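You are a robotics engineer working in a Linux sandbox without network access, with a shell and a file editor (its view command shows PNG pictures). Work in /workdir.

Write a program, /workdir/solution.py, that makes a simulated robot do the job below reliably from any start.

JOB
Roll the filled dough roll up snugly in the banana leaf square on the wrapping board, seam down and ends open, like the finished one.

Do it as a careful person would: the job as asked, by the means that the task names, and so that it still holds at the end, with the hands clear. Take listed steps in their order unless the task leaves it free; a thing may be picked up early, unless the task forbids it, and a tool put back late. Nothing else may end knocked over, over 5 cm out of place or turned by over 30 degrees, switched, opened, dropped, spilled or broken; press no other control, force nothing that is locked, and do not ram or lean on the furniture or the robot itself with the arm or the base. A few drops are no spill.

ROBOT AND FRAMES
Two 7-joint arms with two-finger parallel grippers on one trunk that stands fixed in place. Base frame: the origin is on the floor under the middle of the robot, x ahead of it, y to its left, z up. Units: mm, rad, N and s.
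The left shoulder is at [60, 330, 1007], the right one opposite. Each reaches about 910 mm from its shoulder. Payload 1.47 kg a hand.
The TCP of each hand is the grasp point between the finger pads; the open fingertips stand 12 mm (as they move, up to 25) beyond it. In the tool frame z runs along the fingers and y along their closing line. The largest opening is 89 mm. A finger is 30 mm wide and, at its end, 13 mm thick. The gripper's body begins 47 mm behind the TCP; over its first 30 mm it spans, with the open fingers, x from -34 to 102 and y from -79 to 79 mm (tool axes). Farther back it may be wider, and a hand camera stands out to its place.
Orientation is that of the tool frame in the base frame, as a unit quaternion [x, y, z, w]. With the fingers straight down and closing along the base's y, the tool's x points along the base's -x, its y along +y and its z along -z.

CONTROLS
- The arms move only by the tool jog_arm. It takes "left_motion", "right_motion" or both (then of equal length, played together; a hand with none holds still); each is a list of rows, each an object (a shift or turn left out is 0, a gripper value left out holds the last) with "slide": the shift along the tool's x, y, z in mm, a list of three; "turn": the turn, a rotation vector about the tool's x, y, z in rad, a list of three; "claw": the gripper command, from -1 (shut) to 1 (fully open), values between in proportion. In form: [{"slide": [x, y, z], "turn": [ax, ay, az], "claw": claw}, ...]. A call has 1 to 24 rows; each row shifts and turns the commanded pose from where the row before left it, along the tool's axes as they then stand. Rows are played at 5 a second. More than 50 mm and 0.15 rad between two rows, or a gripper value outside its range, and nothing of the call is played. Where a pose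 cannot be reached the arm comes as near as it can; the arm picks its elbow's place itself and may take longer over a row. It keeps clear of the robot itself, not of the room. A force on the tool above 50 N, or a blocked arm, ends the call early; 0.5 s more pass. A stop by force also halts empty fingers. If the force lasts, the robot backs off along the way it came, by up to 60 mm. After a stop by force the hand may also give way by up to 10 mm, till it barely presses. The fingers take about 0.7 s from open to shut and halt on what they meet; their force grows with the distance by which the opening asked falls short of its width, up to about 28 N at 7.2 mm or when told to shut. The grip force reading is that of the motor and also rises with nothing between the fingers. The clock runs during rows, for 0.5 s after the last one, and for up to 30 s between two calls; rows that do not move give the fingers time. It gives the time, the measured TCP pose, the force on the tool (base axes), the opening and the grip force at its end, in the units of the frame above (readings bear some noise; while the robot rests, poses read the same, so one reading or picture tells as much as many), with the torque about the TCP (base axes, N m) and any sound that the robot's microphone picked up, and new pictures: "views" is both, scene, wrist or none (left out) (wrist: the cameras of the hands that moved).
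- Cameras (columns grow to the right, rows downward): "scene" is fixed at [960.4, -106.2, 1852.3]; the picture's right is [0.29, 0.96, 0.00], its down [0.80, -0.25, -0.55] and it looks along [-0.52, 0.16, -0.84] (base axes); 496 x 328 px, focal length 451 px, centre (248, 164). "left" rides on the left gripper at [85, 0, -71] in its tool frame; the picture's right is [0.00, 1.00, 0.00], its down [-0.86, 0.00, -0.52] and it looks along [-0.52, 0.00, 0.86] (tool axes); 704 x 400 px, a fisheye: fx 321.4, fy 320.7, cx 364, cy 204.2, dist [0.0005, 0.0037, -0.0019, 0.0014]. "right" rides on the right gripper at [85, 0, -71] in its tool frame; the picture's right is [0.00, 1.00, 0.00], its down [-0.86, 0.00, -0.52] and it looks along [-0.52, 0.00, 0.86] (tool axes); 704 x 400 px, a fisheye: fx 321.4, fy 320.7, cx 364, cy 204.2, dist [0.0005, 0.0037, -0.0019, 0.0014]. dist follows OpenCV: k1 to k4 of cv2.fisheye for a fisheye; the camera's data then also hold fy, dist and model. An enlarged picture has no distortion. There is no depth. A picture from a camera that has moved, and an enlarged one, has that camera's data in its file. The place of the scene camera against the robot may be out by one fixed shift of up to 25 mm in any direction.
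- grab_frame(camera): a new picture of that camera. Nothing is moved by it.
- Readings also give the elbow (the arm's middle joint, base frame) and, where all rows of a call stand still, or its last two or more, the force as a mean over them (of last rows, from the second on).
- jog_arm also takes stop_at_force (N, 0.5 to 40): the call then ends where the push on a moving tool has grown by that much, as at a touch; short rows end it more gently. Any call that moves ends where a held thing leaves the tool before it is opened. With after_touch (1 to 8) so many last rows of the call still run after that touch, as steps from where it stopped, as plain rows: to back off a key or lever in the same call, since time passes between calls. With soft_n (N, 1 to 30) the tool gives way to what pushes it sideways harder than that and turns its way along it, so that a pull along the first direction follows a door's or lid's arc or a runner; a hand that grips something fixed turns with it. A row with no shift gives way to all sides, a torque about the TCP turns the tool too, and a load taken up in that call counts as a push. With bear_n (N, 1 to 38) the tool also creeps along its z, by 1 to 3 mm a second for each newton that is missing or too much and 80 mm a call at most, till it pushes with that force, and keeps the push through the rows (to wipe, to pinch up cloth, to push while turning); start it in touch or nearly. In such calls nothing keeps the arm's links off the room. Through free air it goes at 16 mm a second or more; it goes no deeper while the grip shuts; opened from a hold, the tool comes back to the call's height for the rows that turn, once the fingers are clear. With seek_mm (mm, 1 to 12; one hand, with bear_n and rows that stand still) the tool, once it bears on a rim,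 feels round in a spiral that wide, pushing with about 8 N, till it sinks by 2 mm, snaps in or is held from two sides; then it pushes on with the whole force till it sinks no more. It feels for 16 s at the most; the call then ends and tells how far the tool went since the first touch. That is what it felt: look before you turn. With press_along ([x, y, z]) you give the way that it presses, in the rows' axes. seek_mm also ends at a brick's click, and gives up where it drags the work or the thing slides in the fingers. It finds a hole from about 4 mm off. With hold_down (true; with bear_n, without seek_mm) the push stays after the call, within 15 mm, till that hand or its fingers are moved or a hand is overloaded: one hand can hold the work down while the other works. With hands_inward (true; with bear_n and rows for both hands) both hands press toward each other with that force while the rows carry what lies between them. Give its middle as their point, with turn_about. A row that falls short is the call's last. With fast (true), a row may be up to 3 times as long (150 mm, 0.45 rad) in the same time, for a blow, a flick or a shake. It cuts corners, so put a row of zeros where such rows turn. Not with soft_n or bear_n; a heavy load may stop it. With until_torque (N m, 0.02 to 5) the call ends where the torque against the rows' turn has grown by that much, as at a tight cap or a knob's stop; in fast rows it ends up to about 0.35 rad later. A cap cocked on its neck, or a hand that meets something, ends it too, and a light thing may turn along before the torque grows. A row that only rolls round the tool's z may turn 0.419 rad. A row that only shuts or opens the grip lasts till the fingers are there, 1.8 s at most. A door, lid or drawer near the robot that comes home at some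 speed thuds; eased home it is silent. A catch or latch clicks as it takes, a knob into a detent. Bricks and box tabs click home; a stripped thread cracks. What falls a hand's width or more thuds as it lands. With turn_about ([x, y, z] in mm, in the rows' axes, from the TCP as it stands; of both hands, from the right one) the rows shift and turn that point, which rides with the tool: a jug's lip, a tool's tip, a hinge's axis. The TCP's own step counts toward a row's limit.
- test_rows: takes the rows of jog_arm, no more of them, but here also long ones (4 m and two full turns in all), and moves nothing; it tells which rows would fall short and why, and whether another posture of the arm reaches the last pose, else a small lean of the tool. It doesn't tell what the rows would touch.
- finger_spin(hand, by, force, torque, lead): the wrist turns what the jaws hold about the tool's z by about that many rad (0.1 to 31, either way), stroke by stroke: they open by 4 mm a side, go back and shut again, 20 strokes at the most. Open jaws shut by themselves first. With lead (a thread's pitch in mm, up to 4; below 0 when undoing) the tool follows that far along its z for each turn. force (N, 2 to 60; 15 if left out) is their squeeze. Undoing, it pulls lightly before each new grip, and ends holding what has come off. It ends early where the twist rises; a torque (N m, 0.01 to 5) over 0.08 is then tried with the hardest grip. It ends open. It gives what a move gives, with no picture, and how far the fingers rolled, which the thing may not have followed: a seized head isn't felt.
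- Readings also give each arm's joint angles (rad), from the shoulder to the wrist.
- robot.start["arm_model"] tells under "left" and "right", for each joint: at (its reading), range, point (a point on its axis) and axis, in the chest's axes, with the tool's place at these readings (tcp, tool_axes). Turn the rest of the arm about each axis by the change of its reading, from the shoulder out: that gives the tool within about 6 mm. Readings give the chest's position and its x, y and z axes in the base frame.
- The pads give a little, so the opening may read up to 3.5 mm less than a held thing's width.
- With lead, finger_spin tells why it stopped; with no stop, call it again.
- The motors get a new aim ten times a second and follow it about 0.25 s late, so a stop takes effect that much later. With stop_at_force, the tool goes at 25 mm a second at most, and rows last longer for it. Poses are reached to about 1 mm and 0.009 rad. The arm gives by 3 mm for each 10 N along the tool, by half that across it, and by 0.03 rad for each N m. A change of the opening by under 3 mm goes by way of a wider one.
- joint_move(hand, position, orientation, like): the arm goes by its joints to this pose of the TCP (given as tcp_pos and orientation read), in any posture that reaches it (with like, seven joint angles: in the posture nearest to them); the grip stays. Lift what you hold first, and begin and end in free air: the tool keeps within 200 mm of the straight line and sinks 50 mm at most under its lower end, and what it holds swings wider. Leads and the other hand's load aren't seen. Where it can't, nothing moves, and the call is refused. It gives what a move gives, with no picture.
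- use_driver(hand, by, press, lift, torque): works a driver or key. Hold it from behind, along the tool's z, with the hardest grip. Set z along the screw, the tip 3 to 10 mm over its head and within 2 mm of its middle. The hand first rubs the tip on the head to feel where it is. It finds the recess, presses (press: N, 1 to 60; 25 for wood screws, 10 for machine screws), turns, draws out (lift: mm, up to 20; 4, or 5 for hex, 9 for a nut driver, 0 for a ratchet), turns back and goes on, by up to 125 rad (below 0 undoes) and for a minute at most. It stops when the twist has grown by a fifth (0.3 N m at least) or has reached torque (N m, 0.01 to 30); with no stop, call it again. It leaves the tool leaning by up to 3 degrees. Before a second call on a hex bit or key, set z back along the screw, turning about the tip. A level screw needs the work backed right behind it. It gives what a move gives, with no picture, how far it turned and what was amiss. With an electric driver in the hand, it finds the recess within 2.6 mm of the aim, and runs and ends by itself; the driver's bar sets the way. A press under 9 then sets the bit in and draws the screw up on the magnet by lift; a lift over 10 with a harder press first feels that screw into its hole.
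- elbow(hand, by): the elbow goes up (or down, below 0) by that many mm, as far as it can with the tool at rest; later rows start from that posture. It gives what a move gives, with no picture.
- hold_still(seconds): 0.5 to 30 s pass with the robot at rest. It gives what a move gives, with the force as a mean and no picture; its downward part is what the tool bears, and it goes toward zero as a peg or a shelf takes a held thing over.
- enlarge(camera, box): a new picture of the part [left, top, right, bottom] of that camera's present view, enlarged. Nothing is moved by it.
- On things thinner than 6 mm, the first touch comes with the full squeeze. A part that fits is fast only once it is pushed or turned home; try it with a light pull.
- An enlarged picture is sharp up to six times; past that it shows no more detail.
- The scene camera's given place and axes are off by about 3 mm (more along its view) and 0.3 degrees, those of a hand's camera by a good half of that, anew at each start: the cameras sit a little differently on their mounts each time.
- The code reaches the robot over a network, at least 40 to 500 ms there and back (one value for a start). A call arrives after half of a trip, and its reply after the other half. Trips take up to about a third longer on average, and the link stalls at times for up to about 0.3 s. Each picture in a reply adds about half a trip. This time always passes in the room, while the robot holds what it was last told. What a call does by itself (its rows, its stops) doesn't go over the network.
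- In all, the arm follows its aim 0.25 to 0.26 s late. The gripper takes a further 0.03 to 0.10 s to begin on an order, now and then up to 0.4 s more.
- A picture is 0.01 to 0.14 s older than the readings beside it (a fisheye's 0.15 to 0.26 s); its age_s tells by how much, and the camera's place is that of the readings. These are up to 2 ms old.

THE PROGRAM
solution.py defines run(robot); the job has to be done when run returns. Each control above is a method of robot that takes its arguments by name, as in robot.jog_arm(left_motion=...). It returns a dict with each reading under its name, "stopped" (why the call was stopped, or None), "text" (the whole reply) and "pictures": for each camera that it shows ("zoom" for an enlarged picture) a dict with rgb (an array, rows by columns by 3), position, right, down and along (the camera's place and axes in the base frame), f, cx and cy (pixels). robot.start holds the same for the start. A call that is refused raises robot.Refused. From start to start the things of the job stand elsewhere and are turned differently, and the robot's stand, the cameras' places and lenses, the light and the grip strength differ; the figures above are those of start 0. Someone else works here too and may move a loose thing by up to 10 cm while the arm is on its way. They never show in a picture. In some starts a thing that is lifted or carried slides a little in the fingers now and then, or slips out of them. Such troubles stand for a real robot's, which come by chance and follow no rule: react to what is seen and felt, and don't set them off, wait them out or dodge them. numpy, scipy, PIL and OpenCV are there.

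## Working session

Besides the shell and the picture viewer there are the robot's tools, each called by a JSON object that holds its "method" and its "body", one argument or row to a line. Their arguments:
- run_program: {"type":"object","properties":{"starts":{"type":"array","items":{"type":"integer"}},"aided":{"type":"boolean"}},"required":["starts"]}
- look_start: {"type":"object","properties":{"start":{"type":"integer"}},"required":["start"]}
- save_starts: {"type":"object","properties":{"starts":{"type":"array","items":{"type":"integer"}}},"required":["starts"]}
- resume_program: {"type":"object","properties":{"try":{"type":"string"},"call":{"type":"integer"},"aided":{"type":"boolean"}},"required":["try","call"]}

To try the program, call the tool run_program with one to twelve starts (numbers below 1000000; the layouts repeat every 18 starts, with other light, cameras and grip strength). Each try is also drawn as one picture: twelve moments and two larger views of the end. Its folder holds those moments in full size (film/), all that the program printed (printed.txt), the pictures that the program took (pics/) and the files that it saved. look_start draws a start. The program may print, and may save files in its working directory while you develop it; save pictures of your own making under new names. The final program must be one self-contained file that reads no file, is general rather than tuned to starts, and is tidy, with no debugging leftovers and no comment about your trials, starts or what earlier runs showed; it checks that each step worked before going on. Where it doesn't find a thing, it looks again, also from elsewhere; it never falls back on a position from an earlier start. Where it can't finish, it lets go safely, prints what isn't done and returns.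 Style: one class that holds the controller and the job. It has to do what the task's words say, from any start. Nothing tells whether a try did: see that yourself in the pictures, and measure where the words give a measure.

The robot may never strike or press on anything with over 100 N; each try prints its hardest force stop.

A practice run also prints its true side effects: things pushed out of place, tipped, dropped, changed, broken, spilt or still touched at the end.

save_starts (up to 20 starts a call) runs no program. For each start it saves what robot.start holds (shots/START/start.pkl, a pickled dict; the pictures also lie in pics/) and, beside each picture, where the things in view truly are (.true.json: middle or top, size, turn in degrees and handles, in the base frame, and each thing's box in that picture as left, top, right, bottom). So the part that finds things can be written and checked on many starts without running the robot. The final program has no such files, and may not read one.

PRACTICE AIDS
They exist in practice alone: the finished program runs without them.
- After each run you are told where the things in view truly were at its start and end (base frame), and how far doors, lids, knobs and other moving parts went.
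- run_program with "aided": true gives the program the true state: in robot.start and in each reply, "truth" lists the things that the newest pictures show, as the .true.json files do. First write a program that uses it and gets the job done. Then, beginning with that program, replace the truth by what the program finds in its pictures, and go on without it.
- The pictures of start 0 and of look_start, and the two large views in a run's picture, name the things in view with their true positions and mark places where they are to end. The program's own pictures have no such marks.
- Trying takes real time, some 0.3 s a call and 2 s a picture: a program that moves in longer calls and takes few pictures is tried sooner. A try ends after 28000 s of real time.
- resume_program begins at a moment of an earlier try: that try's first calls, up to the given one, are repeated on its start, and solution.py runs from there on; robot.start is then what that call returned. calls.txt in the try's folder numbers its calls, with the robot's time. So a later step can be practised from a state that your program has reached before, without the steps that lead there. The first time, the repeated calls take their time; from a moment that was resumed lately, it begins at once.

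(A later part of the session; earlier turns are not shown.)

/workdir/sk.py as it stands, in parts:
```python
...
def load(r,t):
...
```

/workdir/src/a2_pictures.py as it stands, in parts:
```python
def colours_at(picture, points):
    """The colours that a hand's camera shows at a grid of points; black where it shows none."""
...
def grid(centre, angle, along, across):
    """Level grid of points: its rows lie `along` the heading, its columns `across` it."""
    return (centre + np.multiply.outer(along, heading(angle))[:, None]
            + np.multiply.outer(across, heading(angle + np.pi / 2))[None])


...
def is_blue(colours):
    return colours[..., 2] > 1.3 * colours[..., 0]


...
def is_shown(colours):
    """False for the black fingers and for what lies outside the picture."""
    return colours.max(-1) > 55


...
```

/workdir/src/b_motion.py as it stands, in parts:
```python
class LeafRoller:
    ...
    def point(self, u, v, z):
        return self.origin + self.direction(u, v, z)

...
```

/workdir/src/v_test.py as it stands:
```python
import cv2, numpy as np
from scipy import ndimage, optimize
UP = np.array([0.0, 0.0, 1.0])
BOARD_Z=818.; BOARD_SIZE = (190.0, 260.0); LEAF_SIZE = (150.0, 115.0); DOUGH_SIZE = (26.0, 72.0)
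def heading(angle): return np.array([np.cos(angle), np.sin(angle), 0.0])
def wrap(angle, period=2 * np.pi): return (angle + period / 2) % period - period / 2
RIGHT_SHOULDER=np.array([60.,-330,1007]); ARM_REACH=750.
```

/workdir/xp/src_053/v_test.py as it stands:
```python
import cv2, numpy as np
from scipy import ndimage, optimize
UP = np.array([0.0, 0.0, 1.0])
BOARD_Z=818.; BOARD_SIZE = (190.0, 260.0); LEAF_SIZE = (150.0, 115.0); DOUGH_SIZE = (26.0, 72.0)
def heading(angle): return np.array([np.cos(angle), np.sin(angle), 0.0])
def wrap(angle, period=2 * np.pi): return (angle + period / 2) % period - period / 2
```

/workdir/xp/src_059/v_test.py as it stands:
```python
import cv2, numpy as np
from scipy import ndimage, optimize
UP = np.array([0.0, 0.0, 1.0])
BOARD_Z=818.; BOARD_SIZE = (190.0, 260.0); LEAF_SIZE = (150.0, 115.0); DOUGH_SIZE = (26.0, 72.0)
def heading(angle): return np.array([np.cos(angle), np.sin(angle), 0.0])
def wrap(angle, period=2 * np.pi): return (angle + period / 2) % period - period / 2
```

```bash
cd /workdir; cat >> src/a2_pictures.py <<'E'
def saucer_middle(picture, around):
    """The middle of the blue saucer, if it stands near that place."""
    ticks = np.arange(-200.0, 200.0, 2.0)
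    points = grid(at_height(around, RIM_Z), 0.0, ticks, ticks)
    colours = colours_at(picture, points)
    patches, count = ndimage.label(ndimage.binary_opening(is_blue(colours) & is_shown(colours),
                                                          np.ones((3, 3))))
    if not count:
        return None
    largest = patches == np.bincount(patches[patches > 0]).argmax()
    middle, radius = cv2.minEnclosingCircle(points[largest][:, :2].astype("f4"))
    return at_height(middle, RIM_Z) if abs(radius - SAUCER_RADIUS) < 10 else None


E
cat >> src/v_test.py <<'E'
RIM_Z=815.; SAUCER_RADIUS=78.
def at_height(point, z): return np.array([point[0], point[1], z])
E
cat > vt7.py <<'E'
import pickle,glob,numpy as np,sys
np.set_printoptions(precision=1,suppress=True)
exec(open('src/v_test.py').read()+open('src/a2_pictures.py').read())
seen={}
for f in sorted(glob.glob('runs/05[4789]*/k0[57]_locate*')+glob.glob('runs/060*/k0[57]_locate*')):
    d=pickle.load(open(f,'rb')); t=d['truth'].get('filled dough roll'); s=d['truth'].get('blue saucer')
    if not(t and s): continue
    m=saucer_middle(d['pic'],np.array(t['centre'])); o=np.array(s['centre'])-t['centre']; a=np.radians(t['yaw']); al,ac=abs(o@heading(a)),abs(o@heading(a+np.pi/2))
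    key=(int(f.split('start')[1].split('/')[0])%18,f.split('/')[2][:3],round(al/3),round(ac/3))
    seen.setdefault(key,[al,ac,t['centre'][2],t['tilt'],[]])[4].append(None if m is None else float(np.linalg.norm((m-s['centre'])[:2]).round(1)))
for k,(al,ac,z,tilt,e) in sorted(seen.items()): print(k[:2],'along %.0f across %.0f z %d tilt %d corner r %.0f'%(al,ac,z,tilt,np.hypot(al+15,ac+33)),e)
E
python3 vt7.py
```

```text
(0, 'k05') along 20 across 2 z 813 tilt 3 corner r 49 [2.8, 2.6, 2.6, 2.8, 2.2]
(1, 'k05') along 23 across 32 z 813 tilt 5 corner r 75 [1.7]
(2, 'k05') along 3 across 29 z 813 tilt 3 corner r 64 [1.8, 1.7, 1.5]
(2, 'k07') along 187 across 114 z 826 tilt 7 corner r 250 [None]
(3, 'k05') along 20 across 19 z 813 tilt 3 corner r 62 [0.7, 1.0, 1.1]
(4, 'k05') along 20 across 92 z 808 tilt 3 corner r 130 [2.9, 3.0, 3.1]
(5, 'k05') along 14 across 96 z 808 tilt 3 corner r 132 [2.6, 2.5, 2.3]
(5, 'k07') along 14 across 96 z 808 tilt 3 corner r 132 [2.9]
(6, 'k05') along 44 across 121 z 808 tilt 3 corner r 165 [4.6, 4.4, 4.8, 4.9]
(7, 'k05') along 3 across 48 z 813 tilt 3 corner r 83 [1.9, 1.7, 1.5, 2.0]
(7, 'k07') along 4 across 38 z 813 tilt 3 corner r 74 [1.7]
(7, 'k07') along 6 across 37 z 813 tilt 3 corner r 73 [1.5, 1.5]
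(7, 'k07') along 5 across 38 z 813 tilt 3 corner r 74 [1.5]
(8, 'k05') along 10 across 44 z 813 tilt 3 corner r 81 [2.2, 1.5, 1.8, 1.6]
(8, 'k07') along 12 across 31 z 813 tilt 7 corner r 70 [1.6, 1.7]
(8, 'k07') along 13 across 32 z 813 tilt 7 corner r 71 [2.3, 1.7]
(9, 'k05') along 6 across 46 z 813 tilt 7 corner r 82 [2.7, 2.7, 2.5]
(9, 'k07') along 5 across 33 z 813 tilt 7 corner r 69 [2.2, 2.1, 2.2]
(10, 'k05') along 1 across 26 z 813 tilt 3 corner r 61 [3.1, 3.0, 3.2, 1.9]
(11, 'k05') along 20 across 25 z 813 tilt 3 corner r 68 [1.7, 2.2, 1.6]
(11, 'k07') along 275 across 66 z 827 tilt 2 corner r 307 [None]
(12, 'k05') along 28 across 16 z 813 tilt 3 corner r 65 [3.0, 3.1]
(13, 'k05') along 10 across 44 z 813 tilt 7 corner r 81 [2.0, 1.9, 2.0, 1.9]
(13, 'k07') along 9 across 29 z 813 tilt 7 corner r 67 [1.7, 2.1, 2.0, 1.9]
(14, 'k05') along 44 across 90 z 808 tilt 7 corner r 136 [6.5, 6.2, 6.3, 6.4, 2.6]
(14, 'k07') along 207 across 67 z 827 tilt 3 corner r 243 [None]
(15, 'k05') along 21 across 94 z 808 tilt 3 corner r 132 [1.0, 1.3]
(15, 'k07') along 219 across 6 z 827 tilt 0 corner r 238 [None]
(16, 'k05') along 8 across 36 z 813 tilt 3 corner r 73 [0.5, 0.8]
(16, 'k07') along 257 across 102 z 827 tilt 2 corner r 304 [None]
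(17, 'k05') along 0 across 0 z 813 tilt 3 corner r 36 [1.3, 1.6]
```

```bash
cd /workdir; python3 - <<'E'
import pickle,glob,numpy as np
for f in sorted(glob.glob('runs/060_start30/k*'))[3:16]:
    d=pickle.load(open(f,'rb')); T=d['truth']; print(f[17:],d['tcp'][0],[(T[n]['centre'],T[n]['yaw'],T[n]['tilt']) for n in ('filled dough roll','blue saucer') if n in T])
E
sed -n 13,28p runs/060_start30/calls.txt | tr '\n' ';'; echo; sed -n 13,24p runs/060_start34/calls.txt | tr '\n' ';'
```

```text
k03_survey.pkl [581.6 -76.2 930.9] [([419.0, 151.0, 813.0], -136.0, 3), ([388.0, 143.0, 808.0], 127.0, 0)]
k04_locate_dough.pkl [420.6 148.9 909.9] [([419.0, 151.0, 813.0], -136.0, 3), ([388.0, 143.0, 808.0], 127.0, 0)]
k05_locate_dough.pkl [419.8 150.7 905.7] [([419.0, 151.0, 813.0], -136.0, 3), ([388.0, 143.0, 808.0], 127.0, 0)]
k06_survey.pkl [578.7 -74.9 930.5] [([392.0, 142.0, 813.0], -141.0, 7), ([388.0, 143.0, 808.0], 127.0, 0)]
k07_wide_views.pkl [ 579.6  -73.8 1062.7] [([392.0, 142.0, 813.0], -141.0, 7), ([388.0, 143.0, 808.0], 127.0, 0)]
k08_wide_views.pkl [ 450.  -101.5 1114. ] [([392.0, 142.0, 813.0], -141.0, 7), ([388.0, 143.0, 808.0], 127.0, 0)]
k09_wide_views.pkl [ 399.   120.6 1112.4] [([392.0, 142.0, 813.0], -141.0, 7), ([388.0, 143.0, 808.0], 127.0, 0)]
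k10_locate_dough.pkl [391.9 142.5 907.2] [([392.0, 142.0, 813.0], -141.0, 7), ([388.0, 143.0, 808.0], 127.0, 0)]
k11_locate_dough.pkl [392.9 141.3 907.6] [([392.0, 142.0, 813.0], -141.0, 7), ([388.0, 143.0, 808.0], 127.0, 0)]
k12_lay_dough.pkl [576.9 -77.8 883.8] [([576.0, -77.0, 860.0], -43.0, 13), ([388.0, 143.0, 808.0], 127.0, 0)]
k13_survey.pkl [578.8 -74.8 931.2] [([577.0, -74.0, 827.0], -43.0, 0), ([388.0, 143.0, 808.0], 127.0, 0)]
k14_locate_dough.pkl [577.6 -73.6 906.6] [([577.0, -74.0, 827.0], -43.0, 0), ([388.0, 143.0, 808.0], 127.0, 0)]
k15_locate_dough.pkl [577.5 -73.5 907.7] [([577.0, -74.0, 827.0], -43.0, 0), ([388.0, 143.0, 808.0], 127.0, 0)]
13 32.7 s jog_arm;14 33.0 s grab_frame;15 38.2 s jog_arm;16 38.5 s grab_frame;17 40.7 s jog_arm;18 41.8 s jog_arm;19 44.1 s jog_arm;20 45.9 s jog_arm;21 48.2 s jog_arm;22 51.8 s jog_arm;23 52.1 s grab_frame;24 56.0 s jog_arm;25 56.3 s grab_frame;26 62.1 s jog_arm;27 62.4 s grab_frame;28 68.7 s jog_arm;
13 31.5 s jog_arm;14 31.7 s grab_frame;15 36.3 s jog_arm;16 36.5 s grab_frame;17 38.7 s jog_arm;18 39.8 s jog_arm;19 42.7 s jog_arm;20 44.2 s jog_arm;21 45.9 s jog_arm;22 47.9 s jog_arm;23 50.0 s jog_arm;24 50.2 s grab_frame;
```

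```bash
cd /workdir && cat build.sh && wc -l src/*.py && cat src/a_head.py src/a2_pictures.py
```

```text
#!/bin/bash
cd /workdir; cat src/a_head.py src/a2_pictures.py src/b_motion.py src/c_vision.py src/d_job.py > solution.py
[ -n "$1" ] && cat src/x_dev.py src/x_var.py >> solution.py
[ "$1" = exp -o "$1" = res ] && cat src/x_exp.py >> solution.py
[ "$1" = res ] && cat src/x_res.py >> solution.py
python3 -c "import solution"
  162 src/a2_pictures.py
   78 src/a_head.py
  157 src/b_motion.py
  144 src/c_vision.py
  316 src/d_job.py
    9 src/v_test.py
   79 src/x_aided.py
   83 src/x_dev.py
   21 src/x_exp.py
    8 src/x_res.py
    1 src/x_var.py
 1058 total
"""Rolls the filled dough roll up in the banana leaf square, seam down and ends open.

The work is described in the board's frame: u runs from the board's near edge away from
the robot, v along that edge to the left, z up from the board's top.

1. The dough is laid across the leaf, and the leaf is slid till it overhangs the near edge.
2. The short flap is scooped up and held against the dough, and both are turned half round.
3. The short flap is laid over the dough; the left hand keeps it down.
4. The long flap is scooped up, rolled over the short one and drawn tight.
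5. The roll is lifted a little and set down on the free end, which its weight then holds.
"""
import cv2
import numpy as np
from scipy import ndimage, optimize
from scipy.spatial.transform import Rotation

UP = np.array([0.0, 0.0, 1.0])
COUNTER_Z, SAUCER_Z, BOARD_Z = 800.0, 804.5, 818.0
BOARD_SIZE = (190.0, 260.0)
LEAF_SIZE = (150.0, 115.0)
LEAF_RIM = 1.2         # the leaf's brown rim, which lies outside its green
DOUGH_SIZE = (26.0, 72.0)
DOUGH_MIDDLE = 8.5     # height of the dough's middle over what it lies on
SHORT_FLAP = 56.0      # leaf between its near edge and the middle of the dough
OVERHANG = 20.0        # leaf beyond the board's edge, for a finger to get under
ASIDE = -8.0           # the right hand works this far off the middle, to leave the left room
GRIP = 22.0            # the opening that holds the dough without crushing it
NEAR, MIDDLE, FAR = -1, 0, 1
AHEAD = np.array([550.0, 0.0, BOARD_Z])
RIGHT_SHOULDER = np.array([60.0, -330.0, 1007.0])
ARM_REACH = 750.0
LOOKOUTS = ((450, -100, 1100), (400, 120, 1100), (480, -300, 1100))
LEFT_REST = np.array([330.0, 520.0, 1150.0])
LEFT_WAYS = ((130, 100), (170, 140), (220, 200), (280, 160), (150, 220))
HOVER_WAYS = ((0, 190), (0, 240), (70, 190), (140, 190), (140, 260))
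WRIST_WAYS = ((-35, 0, 90), (-35, 0, 130), (-35, -60, 130), (-70, -60, 130), (0, -100, 170))
LEFT_POSTURE = (0.2, 0.2, 0.25, 2.5, -0.5, -0.7, -1.4)
RIGHT_POSTURE = (0.5, 0.0, 0.0, 1.9, 0.0, 1.4, -1.5)
WRIST_OVER = (1.0, -0.3, 0.0, 2.9, 1.6, -0.9, 0.9)


class Setback(Exception):
    """A step did not come out as it should."""


def unit(vector):
    return np.asarray(vector, float) / np.linalg.norm(vector)


def heading(angle):
    return np.array([np.cos(angle), np.sin(angle), 0.0])


def wrap(angle, period=2 * np.pi):
    return (angle + period / 2) % period - period / 2


def nearest(angle, to):
    """Of the two headings of a line, the one nearer to the heading `to`."""
    return to + wrap(angle - to, np.pi)


def at_height(point, z):
    return np.array([point[0], point[1], z])


def tool_axes(along, closing):
    """Orientation with the fingers pointing `along` and closing on the line `closing`."""
    z = unit(along)
    y = unit(closing - z * (closing @ z))
    return np.column_stack([np.cross(y, z), y, z])


def tip_reach(width):
    """How far the fingertips stand beyond the TCP at this opening."""
    return np.sqrt(55.0 ** 2 - (width / 2 - 9.0) ** 2) - 29.0


def colours_at(picture, points):
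    """The colours that a hand's camera shows at a grid of points; black where it shows none."""
    rays = points - picture["position"]
    right, down, along = (rays @ picture[axis] for axis in ("right", "down", "along"))
    off_axis = np.hypot(right, down) + 1e-9
    angle = np.arctan2(off_axis, along)
    scale = angle * np.polyval([*picture["dist"][::-1], 1], angle ** 2) / off_axis
    columns = picture["cx"] + picture["f"] * scale * right
    rows = picture["cy"] + picture["fy"] * scale * down
    return cv2.remap(np.ascontiguousarray(picture["rgb"]), columns.astype("f4"), rows.astype("f4"),
                     cv2.INTER_LINEAR).astype("f4")


def grid(centre, angle, along, across):
    """Level grid of points: its rows lie `along` the heading, its columns `across` it."""
    return (centre + np.multiply.outer(along, heading(angle))[:, None]
            + np.multiply.outer(across, heading(angle + np.pi / 2))[None])


def is_green(colours):
    red, green, blue = np.moveaxis(colours, -1, 0)
    return green - np.maximum(red, blue) > 0.045 * (red + green + blue + 20)


def is_wood(colours):
    red, green, blue = np.moveaxis(colours, -1, 0)
    total = red + green + blue + 20
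    return (red - green > 0.05 * total) & (red - blue > 0.125 * total) & (green > 1.2 * blue)


def is_blue(colours):
    return colours[..., 2] > 1.3 * colours[..., 0]


def is_yellow(colours):
    red, green, blue = np.moveaxis(colours, -1, 0)
    return (green > 1.5 * blue) & (green > 0.82 * red) & (green < red)


def is_shown(colours):
    """False for the black fingers and for what lies outside the picture."""
    return colours.max(-1) > 55


def greenness(colours):
    return colours[..., 1] - colours[..., 0]


def warmth(colours):
    return colours[..., 0] - colours[..., 2]


def whiteness(colours):
    """High for the white dough and for its yellow filling."""
    white = colours.min(-1) + np.minimum(warmth(colours), 0)
    return np.where(is_yellow(colours), colours[..., 1], np.maximum(white, 0.5 * colours.min(-1)))


def bareness(colours):
    """High for the dough and low for the leaf, in the light as in a shadow."""
    return -300 * greenness(colours) / (colours.sum(-1) + 20)


def box_mean(values, size, step):
    return cv2.blur(values.astype("f4"), tuple(int(side / step / 2) * 2 + 1 for side in size[::-1]))


def rim_mean(values, size, step, width=12):
    outer = np.add(size, 2 * width)
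    return ((box_mean(values, outer, step) * np.prod(outer)
             - box_mean(values, size, step) * np.prod(size)) / (np.prod(outer) - np.prod(size)))


def leaf_score(colours, step):
    """How well a leaf square on wood fits at each point; about 1 at best."""
    green, wood = is_green(colours) * 1.0, is_wood(colours) * 1.0
    inside = box_mean(green - (is_shown(colours) & (green == 0)), LEAF_SIZE, step)
    return inside * 0.6 + rim_mean(wood - green, LEAF_SIZE, step) * 0.4


def board_score(colours, step):
    wood = is_wood(colours) * 1.0
    other = is_shown(colours) & (wood == 0) & ~is_green(colours)
    return box_mean(wood - other, BOARD_SIZE, step) - rim_mean(wood, BOARD_SIZE, step)


def dough_score(colours, step):
    """By how much a patch of the dough's shape is whiter than each of its four sides.

    The stripe of filling counts too: a lamp's glare on the counter may have the same shape,
    and at the counter's edge the floor on one side may be as bright as the dough.
    """
    white = np.log(whiteness(colours) + 10)
    around = np.where(colours.any(-1), white, 6.0)
    sides, ends = box_mean(around, (6, 50), step), box_mean(around, (18, 6), step)
    beside = [np.roll(sides, round(19 / step) * way, 0) for way in (-1, 1)]
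    beyond = [np.roll(ends, round(42 / step) * way, 1) for way in (-1, 1)]
    least, next_least = np.sort(box_mean(white, (22, 62), step)
                                - np.array(beside + beyond), 0)[:2]
    yellow = is_yellow(colours)
    filling = box_mean(yellow, (10, 44), step)
    stripe = np.maximum(filling - box_mean(yellow, DOUGH_SIZE, step), 0)
    return least * (1 + filling) + 1.5 * stripe * np.clip(next_least, 0, 1)


def search(picture, score, centre, reach, step):
    """The best fit of a shape on the level of `centre`: its score, middle and heading."""
    ticks = np.arange(-reach - 150, reach + 150, step)
    within = np.hypot(*np.meshgrid(ticks, ticks)) < reach
    best = (-np.inf, centre, 0.0)
    for angle in np.radians(np.arange(-90, 90, 5)):
        points = grid(centre, angle, ticks, ticks)
        at_hand = np.linalg.norm((points - RIGHT_SHOULDER)[..., :2], axis=-1) < ARM_REACH
        scores = np.where(within & at_hand, score(colours_at(picture, points), step), -np.inf)
        peak = np.unravel_index(scores.argmax(), scores.shape)
        if scores[peak] > best[0]:
            best = (scores[peak], points[peak], angle)
    return best


def fit_edges(picture, feature, centre, angle, size, reach):
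    """Moves the sides of a level box onto the edges where `feature` falls off outward.

    Gives the box's middle, heading and size; a side that is not seen follows the one opposite.
    """
    half = np.array(size) / 2
    for reach in (reach, 3.0):
        steps = np.arange(-reach - 2, reach + 2, 0.25)
        equations, shifts = [], []
        for side in range(4):
            places = np.linspace(-0.8, 0.8, 25) * half[1 - side % 2]
            points = grid(centre, angle + side * np.pi / 2, half[side % 2] + steps, places)
            colours = colours_at(picture, points)
            fall = -ndimage.gaussian_filter1d(feature(colours), 3, axis=0, order=1)[8:-8]
            clear = (fall.max(0) > 1.2) & (colours.max(-1).min(0) > 25)
            equations += [[*np.eye(4)[side], -place] for place in places[clear]]
            shifts += list(steps[8:-8][fall.argmax(0)][clear])
        equations += [[0.1, 0, 0.1, 0, 0], [0, 0.1, 0, 0.1, 0]]
        shifts += list(0.1 * (size - 2 * half))
        equations, shifts = np.array(equations), np.array(shifts)
        *out, turn = optimize.least_squares(lambda x: equations @ x - shifts, np.zeros(5),
                                            loss="soft_l1", f_scale=0.3).x
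        centre = grid(centre, angle, [(out[0] - out[2]) / 2], [(out[1] - out[3]) / 2])[0, 0]
        half = half + np.add(out[:2], out[2:]) / 2
        angle += turn
    return centre, angle, 2 * half


def saucer_middle(picture, around):
    """The middle of the blue saucer, if it stands near that place."""
    ticks = np.arange(-200.0, 200.0, 2.0)
    points = grid(at_height(around, RIM_Z), 0.0, ticks, ticks)
    colours = colours_at(picture, points)
    patches, count = ndimage.label(ndimage.binary_opening(is_blue(colours) & is_shown(colours),
                                                          np.ones((3, 3))))
    if not count:
        return None
    largest = patches == np.bincount(patches[patches > 0]).argmax()
    middle, radius = cv2.minEnclosingCircle(points[largest][:, :2].astype("f4"))
    return at_height(middle, RIM_Z) if abs(radius - SAUCER_RADIUS) < 10 else None
```

```bash
cd /workdir && cat src/b_motion.py src/c_vision.py
```

```text
class LeafRoller:
    def __init__(self, robot):
        self.robot = robot
        self.last = robot.start
        self.rest_axes = self.pose("left")[1]
        self.rest_posture = None
        self.left_at_work = False
        self.spin = np.pi / 2          # heading of the right hand's closing line, unwrapped
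        self.turned = False            # right hand half a turn round, camera on its right
        self.aside = 0.0               # the v at which the right hand works
        self.camera_error = np.zeros(3)
        self.origin = self.yaw = None  # the board's frame
        self.leaf = None               # middle of the leaf's near edge, heading of its length
        self.dough = None              # where the dough was last seen

    # ------------------------------------------------------------------ moving

    def pose(self, hand):
        return (np.array(self.last[hand + "_tcp_pos"], float),
                Rotation.from_quat(self.last[hand + "_orientation"]).as_matrix())

    def rows(self, hand, path, step, turn):
        """The rows that lead from the measured pose through (position, axes, opening) poses."""
        position, axes = self.pose(hand)
        rows = []
        for goal, goal_axes, width in path:
            twist = Rotation.from_matrix(axes.T @ goal_axes).as_rotvec()
            count = int(max(1, np.ceil(np.linalg.norm(goal - position) / step),
                            np.ceil(np.linalg.norm(twist) / turn)))
            for _ in range(count):
                row = {"slide": (axes.T @ (goal - position) / count).tolist(),
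                       "turn": (twist / count).tolist()}
                if width is not None:
                    row["claw"] = float(np.clip(width / 44.5 - 1, -1, 1))
                rows.append(row)
                axes = axes @ Rotation.from_rotvec(twist / count).as_matrix()
            position, axes = goal, goal_axes
        return rows

    def can_reach(self, hand, path):
        reply = self.robot.test_rows(**{hand + "_motion": self.rows(hand, path, 1000.0, 3.0)})
        return "would fall short" not in reply["text"]

    def play(self, hand, path, step=40.0, turn=0.14, wait=1, **options):
        rows = self.rows(hand, path, step, turn) + [{"slide": [0, 0, 0]}] * wait
        for first in range(0, len(rows), 24):
            self.last = self.robot.jog_arm(**{hand + "_motion": rows[first:first + 24]}, **options)
            if self.last["stopped"]:
                return self.last["stopped"]
        if np.linalg.norm(self.pose(hand)[0] - path[-1][0]) > 12:
            return "out of reach"
        return None

    def move(self, hand, path, carrying=False, **options):
        """Goes through the poses; gives the reason of a stop, if there was one.

        A flap that slides off a finger also stops the robot, as a lost load: then it goes on.
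        """
        for _ in range(4):
            stopped = self.play(hand, path, **options)
            if "left the tool" not in str(stopped) or carrying and not self.holding():
                break
            gaps = [np.linalg.norm(position - self.pose(hand)[0]) for position, _, _ in path]
            path = path[np.argmin(gaps):]
        return stopped

    def go(self, hand, path, settle=False, **options):
        """Like move, for a path that has to be played to its end."""
        stopped = self.move(hand, path, **options)
        if stopped == "out of reach" or settle and not stopped:
            stopped = self.move(hand, path[-1:])
        if stopped:
            raise Setback("the %s hand was stopped: %s" % (hand, stopped))

    def together(self, left, right):
        """Moves both hands at once through equally many poses that lie close together."""
        self.last = self.robot.jog_arm(left_motion=self.rows("left", left, 40.0, 0.14),
                                       right_motion=self.rows("right", right, 40.0, 0.14))
        if self.last["stopped"]:
            raise Setback("the hands were stopped: %s" % self.last["stopped"])

    def swing(self, hand, goals, posture):
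        """Changes the arm's posture, going by its joints to the first goal it finds a way to."""
        for position, axes, _ in goals:
            try:
                self.last = self.robot.joint_move(
                    hand=hand, position=position.tolist(), like=list(posture),
                    orientation=Rotation.from_matrix(axes).as_quat().tolist())
            except self.robot.Refused:
                continue
            if self.last["stopped"]:
                raise Setback("the %s arm was stopped: %s" % (hand, self.last["stopped"]))
            return
        raise Setback("the %s arm found no way" % hand)

    def upright(self, tips, spin, width):
        """Right-hand path to fingers straight down, closing along the heading `spin`.

        The wrist can't turn round and round, so the way from the last heading is spelled out.
        """
        start = self.pose("right")[0]
        goal = tips + UP * tip_reach(width)
        count = int(abs(spin - self.spin) / 1.2) + 1
        path = [(start + (goal - start) * share,
                 tool_axes(-UP, heading(self.spin + (spin - self.spin) * share)), width)
                for share in np.linspace(0, 1, count + 1)[1:]]
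        self.spin = spin
        return path

    # ------------------------------------------------------------------ the board's frame

    def direction(self, u, v, z):
        return u * heading(self.yaw) + v * heading(self.yaw + np.pi / 2) + z * UP

    def point(self, u, v, z):
        return self.origin + self.direction(u, v, z)

    def local(self, point):
        offset = np.asarray(point, float) - self.origin
        return np.array([offset @ heading(self.yaw), offset @ heading(self.yaw + np.pi / 2),
                         offset[2]])

    def finger(self, side, u, z, lean, width):
        """Right-hand pose with the inner tip edge of one finger (or their middle) at u, z.

        The fingers close along u; a positive lean tilts the hand toward the robot, in degrees.
        """
        lean = np.radians(lean)
        along = self.direction(np.sin(lean), 0, -np.cos(lean))
        across = self.direction(np.cos(lean), 0, np.sin(lean))
        position = (self.point(u, self.aside, z) - side * across * width / 2
                    - along * tip_reach(width))
        return position, tool_axes(along, -across if self.turned else across), width

    def stroke(self, side, points, pace=3.0):
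        """Poses that lead a fingertip slowly through (u, z, lean, opening) points."""
        points = np.array(points, float)
        path = []
        for start, goal in zip(points, points[1:]):
            du, dz, dlean, dwidth = np.abs(goal - start)
            count = int(np.ceil(max(np.hypot(du, dz), dlean / 1.5, dwidth / 2, 0.1) / pace))
            path += [self.finger(side, *(start + (goal - start) * (i + 1) / count))
                     for i in range(count)]
        return path

    def trace(self, side, points, pace=3.0):
        """Plays a stroke piece by piece, each from the measured pose, so errors don't add up."""
        for piece in zip(points, points[1:]):
            self.go("right", self.stroke(side, piece, pace), wait=0)

    def left_finger(self, u, v, z):
        """Left-hand pose, shut and reaching in from the left, its lower tip edge at u, v, z."""
        slant = np.radians(60)
        along = self.direction(0, -np.sin(slant), -np.cos(slant))
        across = self.direction(0, -np.cos(slant), np.sin(slant))
        return self.point(u, v, z) + 7 * across - along * tip_reach(0), tool_axes(along, -across), 0

    # ------------------------------------------------------------------ looking

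    def picture(self, hand="right"):
        picture = dict(self.robot.grab_frame(camera=hand)["pictures"][hand])
        if hand == "right":
            picture["position"] = picture["position"] + self.pose(hand)[1] @ self.camera_error
        return picture

    def look_from(self, tips, spin, width=89):
        self.go("right", self.upright(np.array(tips, float), spin, width), wait=2)
        return self.picture()

    def wide_views(self):
        """Pictures of the whole counter: from where the hand is, then from other places."""
        here = self.pose("right")[0]
        yield self.look_from(at_height(here, max(here[2], 1050)), self.spin)
        for place in LOOKOUTS:
            yield self.look_from(place, self.spin)

    def find_leaf(self):
        """Finds the leaf roughly, and the dough too if the same picture shows it."""
        for picture in self.wide_views():
            score, centre, angle = search(picture, leaf_score, AHEAD, 450, 4)
            if score > 0.45:
                away = centre - RIGHT_SHOULDER
                if self.yaw is None:
                    self.yaw = nearest(angle, np.arctan2(away[1], away[0]))
                angle = nearest(angle, self.yaw)
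                self.leaf = (centre - LEAF_SIZE[0] / 2 * heading(angle), angle)
                self.see_dough(picture, AHEAD, 520)
                return
        raise Setback("the leaf is not to be seen")

    def leaf_middle(self):
        edge, angle = self.leaf
        return edge + LEAF_SIZE[0] / 2 * heading(angle)

    def see_leaf(self, picture):
        """Measures the leaf near its last place; tells whether it is there."""
        score, centre, angle = search(picture, leaf_score, self.leaf_middle(), 150, 3)
        if score < 0.4:
            return False
        centre, angle, size = fit_edges(picture, greenness, centre, nearest(angle, self.yaw),
                                        LEAF_SIZE, 10)
        self.leaf = (centre - (size[0] / 2 + LEAF_RIM) * heading(angle), angle)
        return True

    def see_board(self, picture):
        score, centre, angle = search(picture, board_score, self.leaf_middle(), 150, 4)
        if score < 0.25:
            return False
        centre, self.yaw, _ = fit_edges(picture, warmth, centre, nearest(angle, self.yaw),
                                        BOARD_SIZE, 10)
        self.origin = centre - BOARD_SIZE[0] / 2 * heading(self.yaw)
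        return True

    def level_under(self, picture, centre, angle):
        """The height of what the dough lies on: the board, the saucer or the counter."""
        if self.origin is not None:
            u, v, _ = self.local(centre)
            if 0 < u < BOARD_SIZE[0] and abs(v) < BOARD_SIZE[1] / 2:
                return BOARD_Z
        beside = grid(centre, angle, [-19, 19], np.arange(-15, 16))
        return SAUCER_Z if is_blue(colours_at(picture, beside)).mean() > 0.55 else COUNTER_Z

    def see_dough(self, picture, around, reach):
        """The dough's middle and the heading across it, or None if it isn't within reach."""
        score, centre, angle = search(picture, dough_score, at_height(around, BOARD_Z), reach,
                                      2 if reach < 200 else 3)
        if score < 0.6:
            return None
        ray = centre - picture["position"]
        height = self.level_under(picture, centre, angle) + DOUGH_MIDDLE
        centre = centre + ray * (height - centre[2]) / ray[2]
        self.dough, angle, _ = fit_edges(picture, whiteness, centre, angle, DOUGH_SIZE, 6)
        return self.dough, angle

    def survey(self):
        """Measures board and leaf from above; gives the dough's pose if it lies near them."""
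        self.turned, self.aside = False, 0.0
        for _ in range(5):
            above = self.leaf_middle() - 15 * heading(self.yaw) + UP * 100
            picture = self.look_from(above, self.yaw)
            before = self.leaf_middle()
            if not (self.see_leaf(picture) and self.see_board(picture)):
                self.find_leaf()
            elif np.linalg.norm(self.leaf_middle() - before) < 25:
                return self.see_dough(picture, self.leaf_middle(), 130)
        raise Setback("the leaf and the board are not to be seen")

    def calibrate(self):
        """Sees the leaf from two opposite sides; the camera is off by half the difference."""
        for _ in range(3):
            above = self.leaf_middle() + UP * 100
            sightings = [self.leaf_middle() for spin in (self.yaw - np.pi, self.yaw)
                         if self.see_leaf(self.look_from(above, spin))]
            if len(sightings) == 2 and np.linalg.norm(sightings[0] - sightings[1]) < 10:
                self.camera_error = self.pose("right")[1].T @ (sightings[0] - sightings[1]) / 2
                return

    def locate_dough(self):
        """Two close looks that agree give the dough's middle, a spin for it and a picture."""
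        views = self.wide_views()
        while True:
            if self.dough is not None:
                above = at_height(self.dough, BOARD_Z + 70)
                seen = self.see_dough(self.look_from(above, self.spin, 70), above, 130)
                if seen:
                    above = at_height(self.dough, BOARD_Z + 70)
                    picture = self.look_from(above, self.easy_spin(seen[1]), 70)
                    seen = self.see_dough(picture, above, 20)
                if seen:
                    return seen[0], nearest(seen[1], self.spin), picture
            self.dough = None
            picture = next(views, None)
            if picture is None:
                raise Setback("the dough is not to be seen")
            self.see_dough(picture, AHEAD, 520)

    def dough_on_leaf(self, u):
        """The u of the dough, which lies open on the leaf near the given u."""
        centre, _, size = fit_edges(self.picture(), bareness, self.point(u, 0, DOUGH_MIDDLE),
                                    self.yaw, DOUGH_SIZE, 9)
        if not 20 < size[0] < 32:
            raise Setback("the dough does not lie where it was put down")
        return self.local(centre)[0]

    def overhanging_edge(self):
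        """The u of the edge of the leaf that stands out over the board."""
        centre, _, size = fit_edges(self.picture(), greenness, self.point(25 - OVERHANG, 0, 0),
                                    self.yaw, (50, LEAF_SIZE[1]), 10)
        return self.local(centre)[0] - size[0] / 2 - LEAF_RIM

    def see_roll(self):
        """The u of the middle of the rolled leaf, and its greatest width."""
        us = np.arange(-40.0, BOARD_SIZE[0])
        points = grid(self.point(0, 0, 12), self.yaw, us, np.arange(-45.0, 46.0))
        green = ndimage.binary_opening(is_green(colours_at(self.picture(), points)),
                                       np.ones((3, 3)))
        if not green.any(0).all():
            raise Setback("the roll does not lie where it was put down")
        near, far = us[green.argmax(0)], us[::-1][green[::-1].argmax(0)]
        return np.median(near + far) / 2, (far - near).max()
```

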